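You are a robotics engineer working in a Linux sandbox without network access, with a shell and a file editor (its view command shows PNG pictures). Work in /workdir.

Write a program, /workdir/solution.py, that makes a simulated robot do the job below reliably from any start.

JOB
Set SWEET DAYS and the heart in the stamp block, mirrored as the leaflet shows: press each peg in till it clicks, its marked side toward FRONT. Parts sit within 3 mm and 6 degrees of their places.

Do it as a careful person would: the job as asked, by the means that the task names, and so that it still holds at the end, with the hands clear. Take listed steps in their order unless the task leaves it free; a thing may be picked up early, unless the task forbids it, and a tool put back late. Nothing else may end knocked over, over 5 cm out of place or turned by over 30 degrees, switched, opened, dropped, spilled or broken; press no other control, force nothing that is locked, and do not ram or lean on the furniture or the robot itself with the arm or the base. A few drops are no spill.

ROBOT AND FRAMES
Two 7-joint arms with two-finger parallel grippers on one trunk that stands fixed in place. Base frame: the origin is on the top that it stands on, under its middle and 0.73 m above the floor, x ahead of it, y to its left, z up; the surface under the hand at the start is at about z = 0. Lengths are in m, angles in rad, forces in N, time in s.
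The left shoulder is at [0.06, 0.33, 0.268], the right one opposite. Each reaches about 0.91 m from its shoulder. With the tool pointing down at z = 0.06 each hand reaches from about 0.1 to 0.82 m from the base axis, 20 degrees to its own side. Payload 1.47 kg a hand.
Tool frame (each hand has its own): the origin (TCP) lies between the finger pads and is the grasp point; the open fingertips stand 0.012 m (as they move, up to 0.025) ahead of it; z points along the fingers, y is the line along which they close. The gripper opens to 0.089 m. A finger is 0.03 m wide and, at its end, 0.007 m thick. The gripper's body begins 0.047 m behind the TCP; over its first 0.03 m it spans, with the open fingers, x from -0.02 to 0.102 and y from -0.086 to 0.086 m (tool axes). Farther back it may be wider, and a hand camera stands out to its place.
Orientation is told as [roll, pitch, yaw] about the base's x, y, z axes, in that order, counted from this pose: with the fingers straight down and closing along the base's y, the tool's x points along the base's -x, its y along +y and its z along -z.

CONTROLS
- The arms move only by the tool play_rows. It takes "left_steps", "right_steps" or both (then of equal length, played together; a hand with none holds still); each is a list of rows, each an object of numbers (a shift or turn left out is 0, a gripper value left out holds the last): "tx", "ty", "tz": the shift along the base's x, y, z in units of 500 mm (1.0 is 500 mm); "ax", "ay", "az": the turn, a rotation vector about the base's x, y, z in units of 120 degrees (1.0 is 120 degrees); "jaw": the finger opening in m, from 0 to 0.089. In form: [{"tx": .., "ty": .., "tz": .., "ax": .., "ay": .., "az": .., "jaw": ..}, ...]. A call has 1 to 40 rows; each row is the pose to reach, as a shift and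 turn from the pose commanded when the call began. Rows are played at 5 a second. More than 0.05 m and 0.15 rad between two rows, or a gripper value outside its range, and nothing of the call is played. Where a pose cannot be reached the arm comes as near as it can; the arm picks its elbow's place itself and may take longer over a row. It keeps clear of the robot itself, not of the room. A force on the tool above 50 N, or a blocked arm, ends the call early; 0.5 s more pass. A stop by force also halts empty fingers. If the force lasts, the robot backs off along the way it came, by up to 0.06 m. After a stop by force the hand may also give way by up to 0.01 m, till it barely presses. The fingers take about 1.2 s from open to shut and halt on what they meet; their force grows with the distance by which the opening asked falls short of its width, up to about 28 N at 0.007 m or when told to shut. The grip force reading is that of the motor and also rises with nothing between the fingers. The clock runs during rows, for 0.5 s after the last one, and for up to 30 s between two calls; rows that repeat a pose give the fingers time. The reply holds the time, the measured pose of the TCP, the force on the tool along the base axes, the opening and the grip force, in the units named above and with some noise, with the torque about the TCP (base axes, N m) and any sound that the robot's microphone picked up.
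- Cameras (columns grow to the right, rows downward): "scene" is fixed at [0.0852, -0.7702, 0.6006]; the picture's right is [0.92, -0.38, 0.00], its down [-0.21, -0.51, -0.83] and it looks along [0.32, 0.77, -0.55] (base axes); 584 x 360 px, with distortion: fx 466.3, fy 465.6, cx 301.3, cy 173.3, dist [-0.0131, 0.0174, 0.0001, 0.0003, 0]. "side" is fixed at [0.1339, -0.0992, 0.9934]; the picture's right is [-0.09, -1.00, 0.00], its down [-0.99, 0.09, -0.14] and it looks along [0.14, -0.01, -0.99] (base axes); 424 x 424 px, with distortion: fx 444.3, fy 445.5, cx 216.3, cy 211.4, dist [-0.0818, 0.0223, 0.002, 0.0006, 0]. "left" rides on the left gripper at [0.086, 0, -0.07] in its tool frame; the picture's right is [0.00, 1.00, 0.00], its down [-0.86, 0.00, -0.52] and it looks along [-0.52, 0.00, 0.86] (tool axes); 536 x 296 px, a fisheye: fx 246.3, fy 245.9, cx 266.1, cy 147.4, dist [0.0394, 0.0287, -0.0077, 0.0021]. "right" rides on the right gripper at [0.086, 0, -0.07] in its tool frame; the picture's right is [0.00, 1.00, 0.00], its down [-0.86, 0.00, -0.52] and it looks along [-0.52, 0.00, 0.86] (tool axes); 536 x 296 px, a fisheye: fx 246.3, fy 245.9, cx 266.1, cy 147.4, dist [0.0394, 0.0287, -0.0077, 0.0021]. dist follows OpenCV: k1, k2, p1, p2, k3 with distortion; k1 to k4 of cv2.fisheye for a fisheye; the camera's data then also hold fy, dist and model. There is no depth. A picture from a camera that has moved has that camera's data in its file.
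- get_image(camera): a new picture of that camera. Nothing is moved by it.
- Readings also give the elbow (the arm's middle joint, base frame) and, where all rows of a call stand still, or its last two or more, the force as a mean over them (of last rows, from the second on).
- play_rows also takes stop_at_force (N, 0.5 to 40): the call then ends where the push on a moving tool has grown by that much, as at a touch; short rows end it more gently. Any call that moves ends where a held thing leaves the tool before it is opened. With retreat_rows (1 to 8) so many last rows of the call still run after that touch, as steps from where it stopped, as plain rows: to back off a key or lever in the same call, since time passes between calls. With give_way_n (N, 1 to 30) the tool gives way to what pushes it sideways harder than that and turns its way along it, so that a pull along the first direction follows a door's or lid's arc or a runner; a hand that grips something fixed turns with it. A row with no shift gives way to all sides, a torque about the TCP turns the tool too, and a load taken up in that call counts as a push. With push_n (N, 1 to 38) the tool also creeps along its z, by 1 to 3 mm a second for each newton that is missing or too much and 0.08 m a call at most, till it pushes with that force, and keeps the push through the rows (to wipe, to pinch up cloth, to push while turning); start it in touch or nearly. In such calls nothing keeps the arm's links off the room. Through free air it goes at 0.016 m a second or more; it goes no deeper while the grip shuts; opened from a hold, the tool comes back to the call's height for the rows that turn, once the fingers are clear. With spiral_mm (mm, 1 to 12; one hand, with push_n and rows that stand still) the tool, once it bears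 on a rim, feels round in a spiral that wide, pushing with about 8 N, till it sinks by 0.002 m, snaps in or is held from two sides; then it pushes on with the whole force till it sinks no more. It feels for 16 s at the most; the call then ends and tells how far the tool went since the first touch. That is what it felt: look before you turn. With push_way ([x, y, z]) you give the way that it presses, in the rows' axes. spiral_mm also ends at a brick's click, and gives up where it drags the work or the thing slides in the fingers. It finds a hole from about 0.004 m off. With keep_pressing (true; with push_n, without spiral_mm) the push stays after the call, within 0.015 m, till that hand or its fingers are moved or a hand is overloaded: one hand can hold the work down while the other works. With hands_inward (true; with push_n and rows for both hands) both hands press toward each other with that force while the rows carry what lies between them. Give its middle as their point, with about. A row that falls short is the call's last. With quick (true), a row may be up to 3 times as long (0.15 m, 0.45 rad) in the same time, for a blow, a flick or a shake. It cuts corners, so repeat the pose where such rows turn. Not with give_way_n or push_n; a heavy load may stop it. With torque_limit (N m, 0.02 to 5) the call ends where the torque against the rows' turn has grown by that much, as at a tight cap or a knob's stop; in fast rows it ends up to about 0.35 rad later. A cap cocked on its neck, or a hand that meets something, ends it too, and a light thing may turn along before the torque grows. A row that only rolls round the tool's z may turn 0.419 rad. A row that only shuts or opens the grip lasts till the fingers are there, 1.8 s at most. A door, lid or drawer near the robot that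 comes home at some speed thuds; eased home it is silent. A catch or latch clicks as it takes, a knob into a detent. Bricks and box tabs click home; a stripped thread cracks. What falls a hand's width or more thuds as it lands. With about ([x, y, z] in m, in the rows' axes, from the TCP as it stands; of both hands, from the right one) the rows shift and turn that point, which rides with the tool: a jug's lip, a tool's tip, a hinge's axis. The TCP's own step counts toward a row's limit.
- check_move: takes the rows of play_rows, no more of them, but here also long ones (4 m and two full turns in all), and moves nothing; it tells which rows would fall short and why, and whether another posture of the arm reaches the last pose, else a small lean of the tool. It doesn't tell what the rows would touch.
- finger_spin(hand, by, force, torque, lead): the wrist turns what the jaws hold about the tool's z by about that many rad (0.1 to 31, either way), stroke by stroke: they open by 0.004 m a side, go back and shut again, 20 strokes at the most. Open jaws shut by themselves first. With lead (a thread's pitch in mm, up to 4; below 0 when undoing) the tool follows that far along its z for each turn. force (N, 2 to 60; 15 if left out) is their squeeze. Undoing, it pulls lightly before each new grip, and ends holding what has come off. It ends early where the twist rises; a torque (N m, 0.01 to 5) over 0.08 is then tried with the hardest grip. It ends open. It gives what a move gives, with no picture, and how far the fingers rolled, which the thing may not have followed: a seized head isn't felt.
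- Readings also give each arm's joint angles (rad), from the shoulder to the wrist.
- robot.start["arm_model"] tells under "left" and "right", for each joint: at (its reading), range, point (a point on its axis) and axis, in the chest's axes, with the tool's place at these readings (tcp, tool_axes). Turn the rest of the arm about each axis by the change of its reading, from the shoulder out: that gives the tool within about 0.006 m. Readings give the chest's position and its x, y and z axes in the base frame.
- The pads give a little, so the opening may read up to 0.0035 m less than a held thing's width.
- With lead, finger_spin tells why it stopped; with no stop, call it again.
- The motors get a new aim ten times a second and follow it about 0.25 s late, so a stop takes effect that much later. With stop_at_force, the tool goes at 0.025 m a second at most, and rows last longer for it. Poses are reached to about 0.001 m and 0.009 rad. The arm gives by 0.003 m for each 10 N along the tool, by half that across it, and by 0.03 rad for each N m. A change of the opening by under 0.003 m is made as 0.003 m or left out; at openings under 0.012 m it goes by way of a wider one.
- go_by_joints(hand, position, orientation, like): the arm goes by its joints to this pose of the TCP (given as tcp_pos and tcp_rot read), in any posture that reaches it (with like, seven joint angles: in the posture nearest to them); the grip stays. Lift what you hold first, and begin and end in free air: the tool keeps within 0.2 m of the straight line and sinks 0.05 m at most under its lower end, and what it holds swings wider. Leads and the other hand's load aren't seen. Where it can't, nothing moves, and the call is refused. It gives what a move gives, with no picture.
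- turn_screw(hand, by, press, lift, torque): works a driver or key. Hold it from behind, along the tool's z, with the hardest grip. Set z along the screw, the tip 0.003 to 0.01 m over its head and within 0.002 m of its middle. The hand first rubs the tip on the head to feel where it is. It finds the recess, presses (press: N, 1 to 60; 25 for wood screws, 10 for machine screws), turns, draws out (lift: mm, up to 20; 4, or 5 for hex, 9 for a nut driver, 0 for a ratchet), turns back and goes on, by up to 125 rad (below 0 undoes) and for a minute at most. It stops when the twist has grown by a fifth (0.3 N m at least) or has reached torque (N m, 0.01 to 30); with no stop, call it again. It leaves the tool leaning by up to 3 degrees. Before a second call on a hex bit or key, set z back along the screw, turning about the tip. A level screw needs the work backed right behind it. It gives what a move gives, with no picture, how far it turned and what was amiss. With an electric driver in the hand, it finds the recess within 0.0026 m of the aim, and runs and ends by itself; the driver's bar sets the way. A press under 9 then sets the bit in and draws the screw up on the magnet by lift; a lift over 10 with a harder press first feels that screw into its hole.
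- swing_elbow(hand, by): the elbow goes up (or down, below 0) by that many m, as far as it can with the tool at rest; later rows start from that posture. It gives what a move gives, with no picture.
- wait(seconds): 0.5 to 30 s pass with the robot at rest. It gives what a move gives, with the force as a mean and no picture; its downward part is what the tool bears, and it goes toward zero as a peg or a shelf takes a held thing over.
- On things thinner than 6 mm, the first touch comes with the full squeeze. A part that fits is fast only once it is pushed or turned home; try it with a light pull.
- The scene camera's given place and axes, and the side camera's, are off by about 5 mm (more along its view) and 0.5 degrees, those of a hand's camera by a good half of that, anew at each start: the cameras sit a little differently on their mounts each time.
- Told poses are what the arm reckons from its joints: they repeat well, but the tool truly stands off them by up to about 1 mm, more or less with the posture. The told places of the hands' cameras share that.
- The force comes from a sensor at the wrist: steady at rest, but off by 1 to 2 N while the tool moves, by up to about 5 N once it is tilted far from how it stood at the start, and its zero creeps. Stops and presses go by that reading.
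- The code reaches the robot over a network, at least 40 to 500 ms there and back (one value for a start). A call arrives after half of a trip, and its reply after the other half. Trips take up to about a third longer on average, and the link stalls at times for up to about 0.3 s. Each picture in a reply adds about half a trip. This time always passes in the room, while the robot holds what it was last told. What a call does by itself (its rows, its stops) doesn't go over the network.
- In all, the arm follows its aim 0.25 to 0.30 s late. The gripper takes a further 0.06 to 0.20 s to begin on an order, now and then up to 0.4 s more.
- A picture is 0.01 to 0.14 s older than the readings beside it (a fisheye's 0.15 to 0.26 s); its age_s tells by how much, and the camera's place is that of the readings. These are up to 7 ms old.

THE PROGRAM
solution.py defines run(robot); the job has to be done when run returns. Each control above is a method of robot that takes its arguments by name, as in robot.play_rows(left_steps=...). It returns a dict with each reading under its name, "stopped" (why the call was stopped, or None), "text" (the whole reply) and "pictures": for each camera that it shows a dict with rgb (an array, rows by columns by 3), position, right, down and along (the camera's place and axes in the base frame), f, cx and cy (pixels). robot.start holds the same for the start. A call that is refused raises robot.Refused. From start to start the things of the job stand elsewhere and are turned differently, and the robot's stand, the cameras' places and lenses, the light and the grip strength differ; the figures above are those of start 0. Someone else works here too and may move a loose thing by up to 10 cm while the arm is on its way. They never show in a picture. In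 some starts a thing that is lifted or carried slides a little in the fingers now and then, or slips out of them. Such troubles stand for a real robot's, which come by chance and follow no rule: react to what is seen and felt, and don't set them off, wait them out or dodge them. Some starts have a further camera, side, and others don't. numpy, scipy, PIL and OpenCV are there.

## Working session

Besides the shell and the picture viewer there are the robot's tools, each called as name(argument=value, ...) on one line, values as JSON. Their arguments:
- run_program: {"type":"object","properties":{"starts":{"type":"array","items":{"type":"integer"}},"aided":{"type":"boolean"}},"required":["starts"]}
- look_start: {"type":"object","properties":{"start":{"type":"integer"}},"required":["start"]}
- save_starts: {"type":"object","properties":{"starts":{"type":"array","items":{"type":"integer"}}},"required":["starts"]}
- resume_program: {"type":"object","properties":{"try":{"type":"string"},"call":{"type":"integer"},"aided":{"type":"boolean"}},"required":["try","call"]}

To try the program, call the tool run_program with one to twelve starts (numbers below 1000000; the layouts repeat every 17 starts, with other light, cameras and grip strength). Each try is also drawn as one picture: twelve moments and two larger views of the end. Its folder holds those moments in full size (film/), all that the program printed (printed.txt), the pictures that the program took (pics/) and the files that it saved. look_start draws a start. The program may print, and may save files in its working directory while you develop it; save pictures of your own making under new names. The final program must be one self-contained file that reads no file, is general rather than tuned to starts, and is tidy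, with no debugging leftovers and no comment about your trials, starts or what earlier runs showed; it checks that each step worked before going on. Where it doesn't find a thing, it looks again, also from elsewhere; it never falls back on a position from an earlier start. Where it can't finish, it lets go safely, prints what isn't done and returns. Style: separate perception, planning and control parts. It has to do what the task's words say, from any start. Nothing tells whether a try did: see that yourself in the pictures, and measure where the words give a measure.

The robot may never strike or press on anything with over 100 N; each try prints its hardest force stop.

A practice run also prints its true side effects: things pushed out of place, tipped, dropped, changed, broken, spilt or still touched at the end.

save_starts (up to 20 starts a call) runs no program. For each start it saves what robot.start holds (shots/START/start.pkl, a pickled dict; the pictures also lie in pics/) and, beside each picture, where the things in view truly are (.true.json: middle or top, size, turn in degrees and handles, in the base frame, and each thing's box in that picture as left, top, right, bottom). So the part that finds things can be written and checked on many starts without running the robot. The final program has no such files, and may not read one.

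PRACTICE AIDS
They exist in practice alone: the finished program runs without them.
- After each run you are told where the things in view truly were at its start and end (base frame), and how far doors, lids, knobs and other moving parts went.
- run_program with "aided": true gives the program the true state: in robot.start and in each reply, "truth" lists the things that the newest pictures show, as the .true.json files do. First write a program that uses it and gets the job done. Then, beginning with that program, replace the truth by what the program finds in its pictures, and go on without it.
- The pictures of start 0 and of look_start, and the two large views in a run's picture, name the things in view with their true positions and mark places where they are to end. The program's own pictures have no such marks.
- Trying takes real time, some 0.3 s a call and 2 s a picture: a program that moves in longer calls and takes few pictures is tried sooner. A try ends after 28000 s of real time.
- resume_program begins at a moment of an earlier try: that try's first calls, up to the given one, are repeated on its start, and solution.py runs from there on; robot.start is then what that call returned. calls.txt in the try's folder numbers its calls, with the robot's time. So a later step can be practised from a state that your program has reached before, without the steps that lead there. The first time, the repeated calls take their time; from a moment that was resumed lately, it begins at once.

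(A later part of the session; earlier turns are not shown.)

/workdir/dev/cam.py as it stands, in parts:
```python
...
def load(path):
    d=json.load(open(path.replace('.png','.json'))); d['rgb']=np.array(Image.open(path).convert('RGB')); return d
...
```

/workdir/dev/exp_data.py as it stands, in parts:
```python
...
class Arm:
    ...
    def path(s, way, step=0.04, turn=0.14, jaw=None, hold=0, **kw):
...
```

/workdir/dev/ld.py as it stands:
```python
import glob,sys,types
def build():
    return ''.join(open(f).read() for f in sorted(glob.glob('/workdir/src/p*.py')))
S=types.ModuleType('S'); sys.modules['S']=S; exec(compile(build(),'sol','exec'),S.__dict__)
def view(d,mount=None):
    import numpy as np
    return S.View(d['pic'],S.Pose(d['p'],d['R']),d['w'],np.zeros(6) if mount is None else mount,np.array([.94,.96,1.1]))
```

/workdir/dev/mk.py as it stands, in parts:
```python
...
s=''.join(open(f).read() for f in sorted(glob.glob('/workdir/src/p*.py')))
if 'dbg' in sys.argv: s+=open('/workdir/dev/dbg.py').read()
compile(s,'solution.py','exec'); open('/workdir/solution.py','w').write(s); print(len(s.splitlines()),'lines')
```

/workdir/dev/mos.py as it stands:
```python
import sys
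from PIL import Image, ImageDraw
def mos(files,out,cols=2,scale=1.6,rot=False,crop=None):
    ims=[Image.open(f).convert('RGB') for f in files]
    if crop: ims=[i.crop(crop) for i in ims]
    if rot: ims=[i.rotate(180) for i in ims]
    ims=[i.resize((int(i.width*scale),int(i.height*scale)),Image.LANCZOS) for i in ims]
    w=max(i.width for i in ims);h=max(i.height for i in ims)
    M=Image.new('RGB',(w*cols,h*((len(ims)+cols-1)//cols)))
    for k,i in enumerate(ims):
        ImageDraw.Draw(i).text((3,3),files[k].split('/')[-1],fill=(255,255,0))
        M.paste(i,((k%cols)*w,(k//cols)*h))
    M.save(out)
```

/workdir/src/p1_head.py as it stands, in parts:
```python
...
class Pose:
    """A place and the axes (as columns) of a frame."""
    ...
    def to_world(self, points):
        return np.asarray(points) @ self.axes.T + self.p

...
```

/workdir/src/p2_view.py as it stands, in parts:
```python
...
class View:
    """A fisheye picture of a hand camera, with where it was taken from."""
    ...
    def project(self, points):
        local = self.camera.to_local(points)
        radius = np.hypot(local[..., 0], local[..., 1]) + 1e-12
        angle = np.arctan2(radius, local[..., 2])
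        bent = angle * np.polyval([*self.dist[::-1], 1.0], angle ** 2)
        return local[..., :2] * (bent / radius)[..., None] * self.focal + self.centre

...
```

```bash
cd /workdir; cut -c1-230 runs/009_start15/log.txt | grep -v go_by_j | head -120
```

```text
 14  25.8 block [360.4 100.4  47. ] 0.19 agree 0.89 [-0.1  0.5 -1.1]
 18  31.0 survey left 6 ['E', 'A', 'Y', 'S', 'D', 'S']
 31  50.4 block [359.8 101.   47. ] 0.15 agree 0.88 [ 0.  -0.2 -0.3]
 35  55.5 survey right 10 ['S', 'W', 'E', 'T', 'A', 'heart', 'E', 'Y', 'D', 'S']
 39  61.5 inspect left S -> S stands [430.6 330.3  31.5] yaw 0 | true pink d[-0.6 -0.3  0.5] yaw 0.0 tilt 0
 40  61.5 TAKE left S grasp [425.6 330.3  57. ] h0 t-0 tw-0 release [384.5  59.5  77. ] h-90 t0 tw-50
 42  66.7    play_rows left [425.2 330.2  56.3] F [0.  0.  0.1] w30.8 elb [11.1 33.  56.1] q [-0.1 -0.   0.1  2.6 -0.   0.5  0. ]    
 47  74.2 held [384.4  54.3  83.4] | true pink d[-0.4 -0.3  0.6] yaw -89.0 tilt 0
 47  74.2 block [360.  100.5  47. ] 0.41 agree 1.00
 49  79.1    play_rows left [384.   59.5  76. ] F [-0.9  0.8  2.2] w18.0 elb [12.8 28.6 55.4] q [ 0.4  0.1  0.3  2.4 -0.   0.6 -0.8] stopped in row 1 (left hand): it sank and bears again, or is held from two sides; the commanded p
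 56  89.1 inspect right W -> W lies [300.7 -58.5  27. ] yaw 73 | true teal d[ 0.3 -0.5 -0. ] yaw 76.0 tilt 90
 57  89.1 TAKE right W grasp [305.7 -41.9  50.7] h73 t-30 tw24 release [ 367.4 -168.3   48.9] h-56 t60 tw-84
 59  94.8    play_rows right [305.4 -42.3  51.3] F [ 0.3 -0.3 -0.8] w30.8 elb [ 20.8 -24.6  51.2] q [ 0.3  0.5  0.7  2.1 -0.4  1.3 -0. ]    
 65 105.3 held [ 380.4 -188.3   43.8] | true teal d[-0.4 -0.7  0.2] yaw 124.0 tilt 0
 66 107.1    play_rows right [ 368.1 -168.1   49. ] F [ 0.4 -0.1  0.4] w18.0 elb [ -7.3 -10.6  41.2] q [-0.8 -1.   2.   2.5 -0.   0.8  2. ] stopped in row 4 (right hand): the force on the tool changed by as much as was asked; the 
 71 113.8 inspect right W -> W stands [ 381.6 -187.1   31.5] yaw 125 | true teal d[-0.6 -0.9  0.5] yaw 124.0 tilt 0
 72 113.8 TAKE right W grasp [ 384.5 -191.2   57. ] h-55 t-0 tw-78 release [383.9  83.1  77. ] h90 t0 tw38
 74 119.0    play_rows right [ 384.8 -191.4   57.1] F [ 0.2  0.  -0.3] w30.8 elb [  9.4 -30.7  56.3] q [-0.2 -0.   0.6  2.7  0.   0.5  1.3]    
 79 127.6 held [384.1  78.1  82.6] | true teal d[-0.1 -0.1  0.4] yaw -90.0 tilt 0
 79 127.6 block [359.7 100.9  47. ] 0.07 agree 0.97
 81 133.3    play_rows right [384.3  82.4  77.1] F [-1.  -1.9  1.8] w18.0 elb [ 22.  -25.2  50.7] q [ 0.3  0.5  0.7  2.  -0.4  0.8 -0.4] stopped in row 1 (right hand): it sank and bears again, or is held from two sides; the comman
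 86 139.8 inspect right E -> E stands [ 430.  -128.9   31.5] yaw 89 | true yell d[-0.  -1.1  0.5] yaw 90.0 tilt 0
 87 139.8 TAKE right E grasp [ 430.  -133.9   57. ] h-91 t-0 tw-119 release [383.7 106.   77. ] h90 t0 tw37
 89 147.5    play_rows right [ 429.8 -134.2   57.8] F [-0.1  0.  -0.1] w30.8 elb [ 15.5 -31.3  55. ] q [-0.1  0.2  0.6  2.4 -0.2  0.6  2.2]    
 95 157.8 held [383.8 101.   83.5] | true yell d[-0.8  1.  -0.5] yaw -90.0 tilt 0
 95 157.8 block [359.8 100.8  47. ] 0.03 agree 0.97
 97 162.8    play_rows right [384.2 105.4  77.4] F [-0.2 -1.3  1.7] w18.0 elb [ 25.5 -25.9  48.2] q [ 0.2  0.6  0.9  1.9 -0.6  0.9 -0.2] stopped in row 1 (right hand): it sank and bears again, or is held from two sides; the comman
104 171.8 inspect left E -> E lies [286.2 256.2  27. ] yaw 81 | true yell d[-0.2 -0.2 -0. ] yaw 82.0 tilt 90
105 171.8 TAKE left E grasp [286.2 256.2  48. ] h-9 t-0 tw9 release [356.1 225.5  48. ] h-19 t-0 tw0
107 177.7    play_rows left [285.8 256.   47.3] F [ 0.4 -0.5  0.1] w40.0 elb [-1.9 32.  55.5] q [ 0.1 -0.4  0.3  3.1  0.3  0.5 -0. ]    
112 183.4 held [356.8 225.6  38.7] | true yell d[0.2 0.4 0.3] yaw -33.0 tilt 90
113 185.3    play_rows left [356.5 225.7  47.6] F [ 0.1 -0.2  1. ] w27.2 elb [ 7.  31.2 56.5] q [ 0.  -0.1  0.4  2.8  0.1  0.5 -0.1] stopped in row 4 (left hand): the force on the tool changed by as much as was asked; the commande
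118 191.6 inspect left E -> E lies [356.2 225.8  27. ] yaw 70 | true yell d[-0.2  0.2 -0. ] yaw 72.0 tilt 90
119 191.6 TAKE left E grasp [362.2 242.1  50.7] h70 t-30 tw86 release [403.4 409.3  48.9] h97 t60 tw84
121 197.3    play_rows left [361.9 242.3  51.2] F [-0.3 -0.4  0.3] w30.8 elb [11.3 32.9 56.1] q [-0.2  0.   0.2  2.7  0.7  0.8  0.7]    
126 205.4 held [400.3 433.1  43. ] | true yell d[-0.3 -0.1 -0. ] yaw -83.0 tilt 0
127 207.3    play_rows left [403.7 409.5  49.2] F [1.2 0.  3.1] w18.0 elb [24.2 41.1 48.9] q [-0.6  0.6  1.   2.4 -1.3  1.6  2.9] stopped in row 4 (left hand): the force on the tool changed by as much as was asked; the commanded p
132 214.2 inspect left E -> E stands [400.6 433.6  31.5] yaw -85 | true yell d[-0.6 -0.6  0.5] yaw -83.0 tilt 0
133 214.2 TAKE left E grasp [400.2 438.6  57. ] h-85 t-0 tw-102 release [383.8 128.7  77. ] h-90 t0 tw-58
135 221.7    play_rows left [400.4 438.7  57.3] F [-0.1 -0.3  0.1] w30.8 elb [10.1 34.5 56.3] q [-0.1 -0.  -0.2  2.7 -0.   0.5 -1.8]    
140 228.6 held [383.8 123.5  83.6] | true yell d[ 0.2 -0.5 -0.6] yaw -90.0 tilt 1
140 228.6 block [360.  100.6  47. ] 0.23 agree 1.00
142 233.7    play_rows left [384.  128.9  76.9] F [-0.6  0.1  1.9] w18.0 elb [ 9.9 30.4 56.2] q [ 0.3 -0.   0.3  2.6  0.   0.6 -1. ] stopped in row 1 (left hand): it sank and bears again, or is held from two sides; the commanded p
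149 243.9 inspect right T -> T stands [ 299.9 -128.7   31.5] yaw -180 | true purp d[ 0.1 -1.3  0.5] yaw -180.0 tilt 0
150 243.9 TAKE right T grasp [ 304.9 -128.7   57. ] h0 t-0 tw-39 release [383.8 151.9  77. ] h90 t0 tw34
152 249.1    play_rows right [ 304.7 -129.4   56.4] F [-0.2 -0.2  0.1] w30.8 elb [  4.4 -30.   56.4] q [ 0.1 -0.2  0.6  2.8  0.2  0.5  0.5]    
157 256.4 held [384.6 146.7  83.6] | true purp d[-0.6  0.3 -0.6] yaw -90.0 tilt 0
157 256.4 block [359.8 101.2  47. ] -0.05 agree 0.95
159 262.0    play_rows right [384.9 151.6  76.7] F [-1.  -1.2  1.7] w18.0 elb [ 24.2 -21.1  47.2] q [ 0.4  0.7  0.7  1.7 -0.5  1.  -0.3] stopped in row 1 (right hand): it sank and bears again, or is held from two sides; the comman
166 271.6 inspect left D -> D lies [374.7 292.7  27. ] yaw -63 | true blue d[-0.7 -0.7 -0. ] yaw -65.0 tilt 90
167 271.6 TAKE left D grasp [382.4 277.2  50.7] h-63 t-30 tw-54 release [400.1 340.2  48.9] h86 t60 tw84
169 277.3    play_rows left [382.7 277.1  51. ] F [ 1.  -0.5  1. ] w30.8 elb [15.7 30.8 54.9] q [ 0.1  0.2  0.3  2.4 -0.5  1.  -0.4]    
175 287.8 held [401.4 363.7  43.4] | true blue d[-0.4  1.3 -0.4] yaw -94.0 tilt 0
176 289.7    play_rows left [400.4 340.   49.4] F [1.2 0.  3. ] w18.0 elb [ 3.6  6.1 39.3] q [-1.3 -1.1  1.9  2.5  0.1  0.8  1.9] stopped in row 4 (left hand): the force on the tool changed by as much as was asked; the commanded p
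181 296.4 inspect left D -> D stands [402.3 365.6  31.5] yaw -93 | true blue d[-0.3 -0.6  0.5] yaw -94.0 tilt 0
182 296.4 TAKE left D grasp [402.6 370.6  57. ] h-93 t-0 tw-100 release [336.1  59.5  77. ] h-90 t0 tw-45
184 303.9    play_rows left [402.8 370.9  56.8] F [ 0.3 -0.5  0.2] w30.8 elb [ 9.4 33.2 56.4] q [-0.2 -0.1  0.1  2.7  0.   0.5 -1.8]    
189 310.8 held [335.9  54.3  83.8] | true blue d[ 0.1 -1.3  0.2] yaw -90.0 tilt 0
189 310.8 block [360.5 100.5  47. ] -0.08 agree 0.99
191 316.0    play_rows left [336.7  60.3  76.8] F [-0.5  0.1  2.1] w18.0 elb [ 9.6 29.3 56.1] q [ 0.1 -0.   0.7  2.5  0.   0.6 -0.8] stopped in row 1 (left hand): it sank and bears again, or is held from two sides; the commanded p
198 327.5 inspect right A -> None
201 331.7 inspect right A -> A stands [497.1 -84.6  31.5] yaw -52 | true oran d[-0.1 -0.4  0.5] yaw -52.0 tilt 0
202 331.7 TAKE right A grasp [482.4 -96.1  61.3] h38 t23 tw9 release [ 478.1 -104.8   61.3] h28 t23 tw0
204 337.4    play_rows right [483.  -96.6  61.1] F [0.  0.1 0.1] w30.8 elb [ 16.7 -29.3  54.3] q [ 0.2  0.2  0.3  2.5  0.1  0.  -0.3]    
209 343.0 held [494.7 -96.4  43.3] | true oran d[-0.7 -0.6 -0.3] yaw -62.0 tilt 0
210 344.8    play_rows right [ 478.3 -105.3   62.1] F [-0.3  0.2  0.6] w18.0 elb [ 16.  -29.2  54.6] q [ 0.3  0.2  0.1  2.5 -0.4  0.   0.3] stopped in row 4 (right hand): the force on the tool changed by as much as was asked; the 
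215 350.9 inspect right A -> A stands [494.8 -95.9  31.5] yaw -63 | true oran d[-0.8 -1.1  0.5] yaw -62.0 tilt 0
216 350.9 TAKE right A grasp [ 486.1 -100.2   61.3] h27 t23 tw-2 release [ 486.  -100.5   61.3] h28 t23 tw0
218 356.5    play_rows right [485.9 -99.7  61.9] F [-0.2  0.2  0. ] w30.8 elb [ 16.7 -29.1  54.3] q [ 0.3  0.2  0.1  2.5 -0.5  0.   0.4]    
223 361.6 held [494.5 -95.3  43.6] | true oran d[-0.5  0.3 -0.6] yaw -61.0 tilt 1
224 363.4    play_rows right [ 486.6 -101.1   61.6] F [ 0.1 -0.2  0.5] w18.0 elb [ 16.7 -29.2  54.3] q [ 0.3  0.2  0.2  2.5 -0.4  0.   0.3] stopped in row 4 (right hand): the force on the tool changed by as much as was asked; the 
229 369.3 inspect right A -> A stands [494.8 -95.   31.5] yaw -63 | true oran d[ 0.2 -1.   0.5] yaw -61.0 tilt 0
230 369.3 TAKE right A grasp [486.  -99.3  61.3] h27 t23 tw-2 release [ 486.  -100.5   61.3] h28 t23 tw0
232 375.2    play_rows right [486.2 -99.8  60.7] F [-0.2  0.  -0.1] w30.8 elb [ 16.9 -29.2  54.3] q [ 0.3  0.2  0.1  2.5 -0.5  0.   0.5]    
237 380.3 held [495.2 -95.7  43.6] | true oran d[-0.2 -0.3  0.4] yaw -61.0 tilt 1
238 382.1    play_rows right [ 485.7 -100.4   60.4] F [-0.3 -0.1  0.9] w18.0 elb [ 17.  -29.4  54.2] q [ 0.2  0.2  0.2  2.5 -0.5  0.   0.4] stopped in row 4 (right hand): the force on the tool changed by as much as was asked; the 
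243 388.4 inspect right A -> A stands [494.5 -94.3  31.5] yaw -63 | true oran d[-0.5 -0.7  0.5] yaw -61.0 tilt 0
244 388.4 TAKE right A grasp [485.8 -98.7  61.3] h27 t23 tw-1 release [ 486.  -100.5   61.3] h28 t23 tw0
246 394.2    play_rows right [485.3 -99.8  60.9] F [-0.1  0.2 -0.2] w30.8 elb [ 17.1 -29.7  54.2] q [ 0.2  0.2  0.2  2.5 -0.5  0.   0.4]    
251 399.5 held [494.6 -95.6  43.3] | true oran d[0.4 0.6 0.7] yaw -62.0 tilt 0
252 401.3    play_rows right [486.3 -99.6  61.2] F [-0.2  0.   0.4] w18.0 elb [ 17.2 -29.9  54.2] q [ 0.2  0.2  0.2  2.5 -0.5  0.   0.4] stopped in row 4 (right hand): the force on the tool changed by as much as was asked; the com
257 407.2 inspect right A -> A stands [494.8 -94.   31.5] yaw -63 | true oran d[ 0.2 -1.   0.5] yaw -61.0 tilt 0
258 407.2 TAKE right A grasp [486.2 -98.5  61.3] h27 t23 tw-1 release [ 486.  -100.5   61.3] h28 t23 tw0
260 413.1    play_rows right [485.4 -98.8  60.7] F [0.3 0.1 0. ] w30.8 elb [ 17.2 -29.8  54.2] q [ 0.2  0.2  0.2  2.5 -0.6  0.   0.5]    
265 418.4 held [494.8 -95.2  44. ] | true oran d[-0.8  0.2  0. ] yaw -61.0 tilt 1
266 420.2    play_rows right [ 485.2 -100.6   61.1] F [0.  0.1 0.3] w18.0 elb [ 17.3 -30.2  54.2] q [ 0.1  0.2  0.3  2.5 -0.6  0.   0.5] stopped in row 4 (right hand): the force on the tool changed by as much as was asked; the com
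271 426.5 inspect right A -> A stands [493.3 -94.9  31.5] yaw -64 | true oran d[-0.3 -1.1  0.5] yaw -61.0 tilt 0
272 426.5 TAKE right A grasp [484.6 -99.2  61.3] h26 t23 tw-2 release [ 486.  -100.5   61.3] h28 t23 tw0
274 432.3    play_rows right [484.  -99.1  60.6] F [-0.2  0.1  0. ] w30.8 elb [ 17.3 -30.2  54.2] q [ 0.1  0.2  0.3  2.5 -0.7  0.   0.6]    
279 437.5 held [495.  -95.9  43.3] | true oran d[-0.  -0.1  0.7] yaw -61.0 tilt 1
280 439.4    play_rows right [ 486.6 -101.3   60.9] F [0.4 0.1 0.6] w18.0 elb [ 17.7 -30.9  54.1] q [ 0.   0.2  0.4  2.5 -0.7  0.   0.5] stopped in row 4 (right hand): the force on the tool changed by as much as was asked; the com
285 445.5 inspect right A -> A stands [494.9 -95.   31.5] yaw -63 | true oran d[ 0.1 -1.   0.5] yaw -61.0 tilt 0
286 445.5 TAKE right A grasp [486.3 -99.4  61.3] h27 t23 tw-1 release [ 486.  -100.5   61.3] h28 t23 tw0
288 451.4    play_rows right [486.  -99.6  61. ] F [-0.3  0.1  0. ] w30.8 elb [ 17.8 -30.9  54.1] q [ 0.   0.2  0.4  2.5 -0.7  0.1  0.6]    
293 456.8 held [495.2 -95.6  44.4] | true oran d[-0.2 -0.4  0.6] yaw -62.0 tilt 1
294 458.6    play_rows right [485.9 -99.7  61.3] F [0.2 0.1 0.9] w18.0 elb [ 18.  -31.4  54. ] q [-0.   0.2  0.4  2.5 -0.8  0.1  0.6] stopped in row 4 (right hand): the force on the tool changed by as much as was asked; the comman
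299 464.6 inspect right A -> A stands [493.8 -94.7  31.5] yaw -63 | true oran d[ 0.2 -1.3  0.5] yaw -62.0 tilt 0
300 464.6 TAKE right A grasp [485.1 -99.2  61.3] h27 t23 tw-1 release [ 486.  -100.5   61.3] h28 t23 tw0
302 470.4    play_rows right [485.2 -99.4  61.2] F [-0.1  0.  -0.2] w30.8 elb [ 18.  -31.6  54. ] q [-0.1  0.3  0.4  2.5 -0.8  0.1  0.6]    
307 475.7 held [495.7 -96.2  44. ] | true oran d[-0.7  0.2  0. ] yaw -62.0 tilt 1
308 477.6    play_rows right [ 485.8 -100.    60.9] F [ 0.  -0.1  1.1] w18.0 elb [ 18.1 -31.5  54. ] q [-0.1  0.3  0.4  2.5 -0.8  0.1  0.7] stopped in row 4 (right hand): the force on the tool changed by as much as was asked; the 
313 484.1 inspect right A -> A stands [494.6 -94.2  31.5] yaw -63 | true oran d[-0.6 -0.8  0.5] yaw -62.0 tilt 0
314 484.1 TAKE right A grasp [485.9 -98.6  61.3] h27 t23 tw-2 release [ 486.  -100.5   61.3] h28 t23 tw0
316 489.7    play_rows right [485.8 -98.9  61.6] F [ 0.   0.5 -0.2] w30.8 elb [ 18.2 -31.8  53.9] q [-0.1  0.3  0.5  2.5 -0.9  0.1  0.7]    
321 495.0 held [495.  -95.9  43.6] | true oran d[ 0.  -0.1  0.4] yaw -61.0 tilt 0
322 496.9    play_rows right [ 486.7 -100.9   61. ] F [ 0.  -0.4  0.7] w18.0 elb [ 18.3 -32.   53.9] q [-0.1  0.3  0.5  2.5 -0.9  0.1  0.7] stopped in row 4 (right hand): the force on the tool changed by as much as was asked; the 
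324 499.4 MISHAP peg A could not be set
326 503.4 end cpu 12
```

View /workdir/runs/009_start15/film.png

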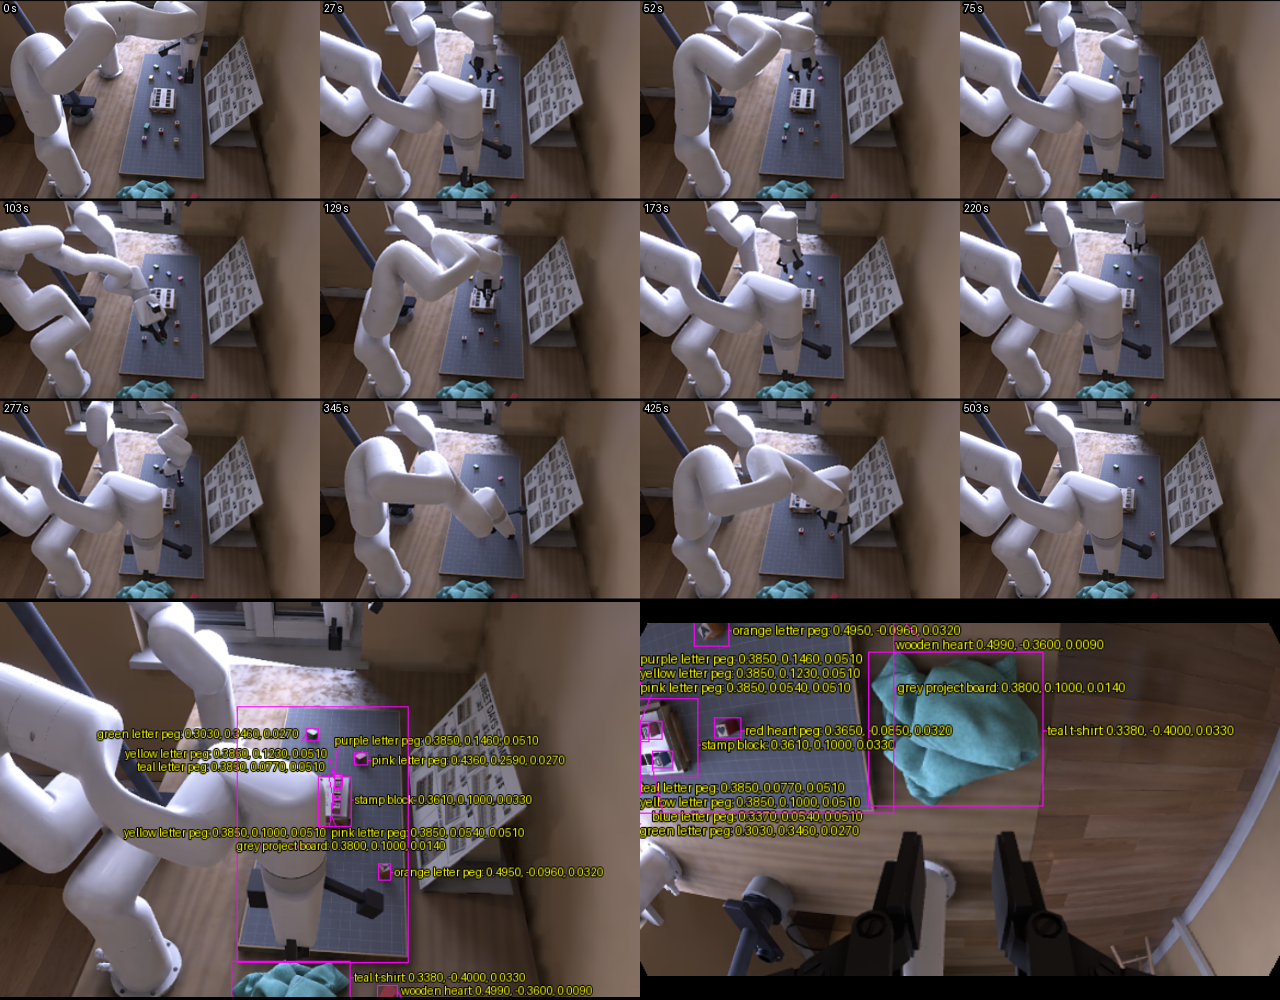

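```bash
cd /workdir; python - <<'EOF'
import sys,glob; sys.path.insert(0,'dev')
from mos import *
fs=[]
for s in (0,1,2,3,5,8):
    fs+=glob.glob(f'shots/{s}/pics/*scene.png')
mos(fs,'pics/m.png',cols=3,scale=1.05)
import pickle
for s in range(17):
    st=pickle.load(open(f'shots/{s}/start.pkl','rb')); print(s,{k:[round(x,2) for x in v['position']] for k,v in st['pictures'].items() if k in('scene','side')})
EOF
```

```text
0 {'scene': [np.float64(0.09), np.float64(-0.77), np.float64(0.6)], 'side': [np.float64(0.13), np.float64(-0.1), np.float64(0.99)]}
1 {'scene': [np.float64(0.19), np.float64(-0.58), np.float64(0.69)], 'side': [np.float64(-0.02), np.float64(0.54), np.float64(0.79)]}
2 {'scene': [np.float64(0.47), np.float64(-0.63), np.float64(0.66)], 'side': [np.float64(0.03), np.float64(-0.02), np.float64(0.95)]}
3 {'scene': [np.float64(-0.05), np.float64(-0.24), np.float64(0.85)], 'side': [np.float64(0.03), np.float64(0.78), np.float64(0.63)]}
4 {'scene': [np.float64(-0.05), np.float64(-0.34), np.float64(0.85)], 'side': [np.float64(0.04), np.float64(-0.0), np.float64(1.33)]}
5 {'scene': [np.float64(-0.1), np.float64(0.48), np.float64(0.78)], 'side': [np.float64(0.34), np.float64(-0.79), np.float64(0.94)]}
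6 {'scene': [np.float64(0.56), np.float64(0.25), np.float64(0.87)], 'side': [np.float64(0.07), np.float64(-0.08), np.float64(1.0)]}
7 {'scene': [np.float64(-0.02), np.float64(-0.38), np.float64(0.83)], 'side': [np.float64(0.63), np.float64(0.38), np.float64(0.83)]}
8 {'scene': [np.float64(0.65), np.float64(0.47), np.float64(0.7)], 'side': [np.float64(0.08), np.float64(0.11), np.float64(0.95)]}
9 {'scene': [np.float64(0.2), np.float64(-0.65), np.float64(0.64)], 'side': [np.float64(0.15), np.float64(0.64), np.float64(0.64)]}
10 {'scene': [np.float64(0.36), np.float64(-0.65), np.float64(0.71)], 'side': [np.float64(0.12), np.float64(0.05), np.float64(0.98)]}
11 {'scene': [np.float64(0.61), np.float64(0.48), np.float64(0.74)], 'side': [np.float64(0.02), np.float64(-0.9), np.float64(0.89)]}
12 {'scene': [np.float64(0.0), np.float64(0.42), np.float64(0.83)], 'side': [np.float64(0.62), np.float64(0.54), np.float64(0.73)]}
13 {'scene': [np.float64(0.61), np.float64(0.39), np.float64(0.76)], 'side': [np.float64(-0.1), np.float64(-0.49), np.float64(0.76)]}
14 {'scene': [np.float64(0.58), np.float64(0.51), np.float64(0.82)], 'side': [np.float64(0.0), np.float64(-0.05), np.float64(0.95)]}
15 {'scene': [np.float64(0.43), np.float64(-0.77), np.float64(0.93)], 'side': [np.float64(-0.01), np.float64(0.7), np.float64(0.78)]}
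16 {'scene': [np.float64(-0.12), np.float64(0.43), np.float64(0.8)], 'side': [np.float64(0.21), np.float64(-0.72), np.float64(0.6)]}
```

View /workdir/pics/m.png

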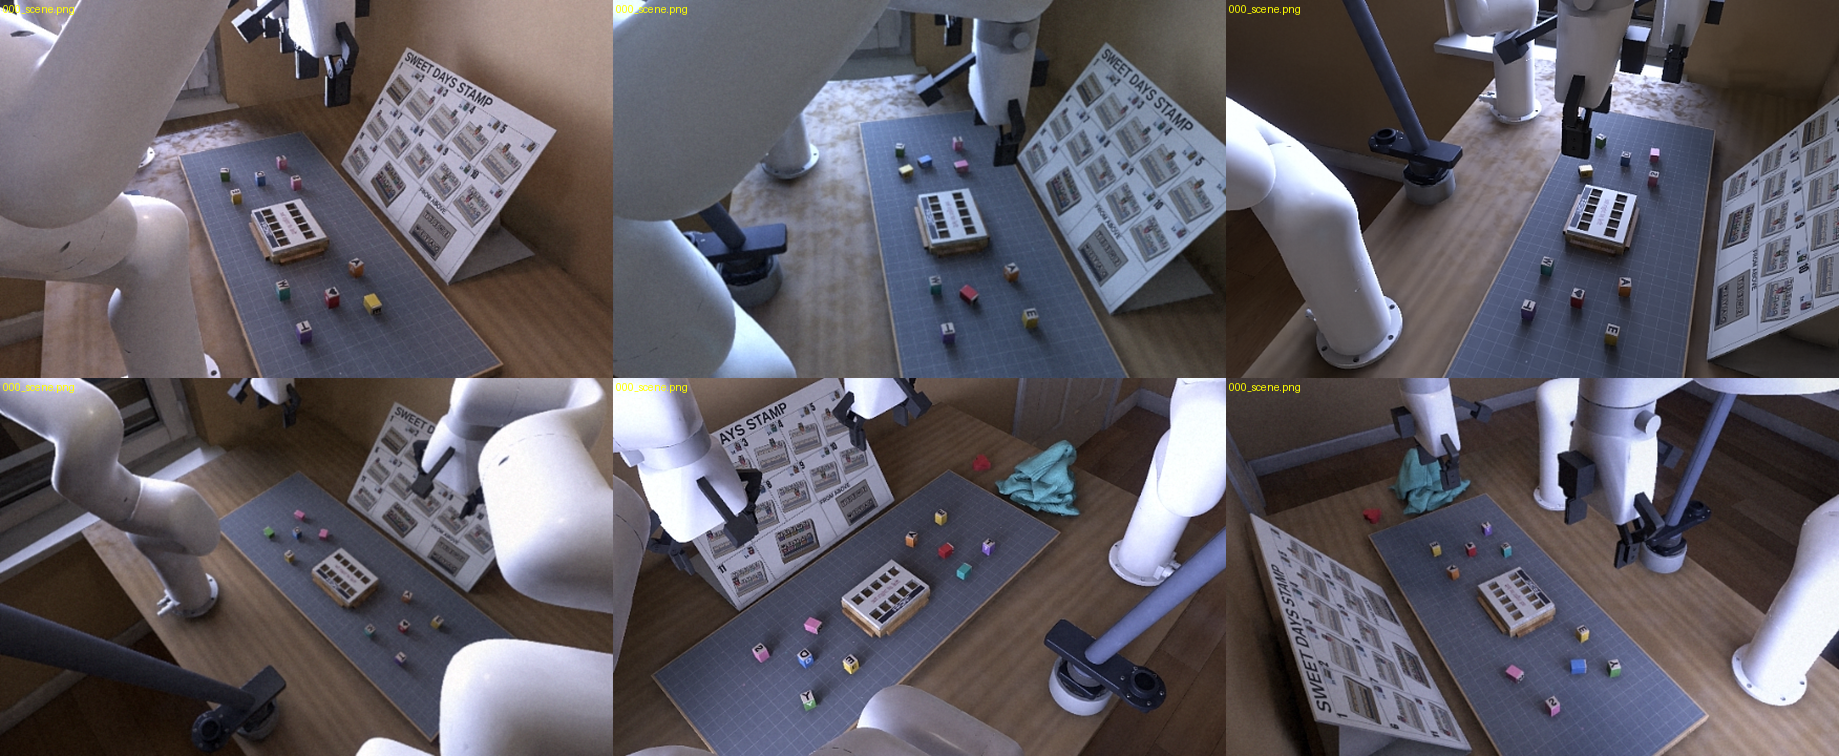

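```bash
cd /workdir; grep -o "sank.*" runs/009_start15/log.txt | cut -c30-260 | head -3; cat > dev/held.py <<'EOF'
import sys,pickle,glob; sys.path.insert(0,'/workdir/dev')
from ld import *; import numpy as np, cv2
def load(pat):
    for f in sorted(glob.glob(f'/workdir/runs/{pat}/data.pkl')):
        for d in pickle.load(open(f,'rb')): d['run']=f.split('/')[-2]; yield d
def vw(d): return S.View(d['pic'],S.Pose(d['p'],d['R']),d['w'],d['mount'],d['white'])
def draw(v,pose,name,sc=3,half=45,at=None):
    c=v.project(pose.p if at is None else at); A=np.array([[sc,0,-sc*(c[0]-half)],[0,sc,-sc*(c[1]-half)]],float)
    im=cv2.warpAffine(v.rgb.astype(np.uint8),A,(2*half*sc,2*half*sc),flags=cv2.INTER_CUBIC)
    q=v.project(pose.to_world(S.PEG_CORNERS))*sc+A[:,2]
    for p,k in zip(q,S.PEG_CORNERS): cv2.circle(im,tuple(int(round(x)) for x in p),2,((255,0,0) if k[0]<0 else (255,255,0)) if k[2]>0 else (0,255,0),-1)
    cv2.putText(im,name,(2,12),0,0.4,(255,255,0)); return im
def sheet(tiles,n=6,out='/workdir/pics/m.png'):
    tiles=list(tiles)
    while len(tiles)%n: tiles.append(tiles[0]*0)
    cv2.imwrite(out,np.vstack([np.hstack(tiles[i:i+n]) for i in range(0,len(tiles),n)])[...,::-1])
if __name__=='__main__':
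    T=[]
    for d in load(sys.argv[1]):
        if d['w']<0.029 and d['grip'] is not None:
            v=vw(d); T.append(draw(v,v.tool@S.Pose(*d['grip']),'%d %s'%(d['call'],d['tag'])))
    sheet(T[:12])
EOF
python dev/held.py 009_start15
```

```text
eld from two sides; the commanded pose is now the measured one snap [[-0.0003, 0.0003, -0.0067]] 
eld from two sides; the commanded pose is now the measured one snap [[0.0001, 0.0001, -0.0068]] 
eld from two sides; the commanded pose is now the measured one snap [[-0.0004, 0.0002, -0.0074]] 
```

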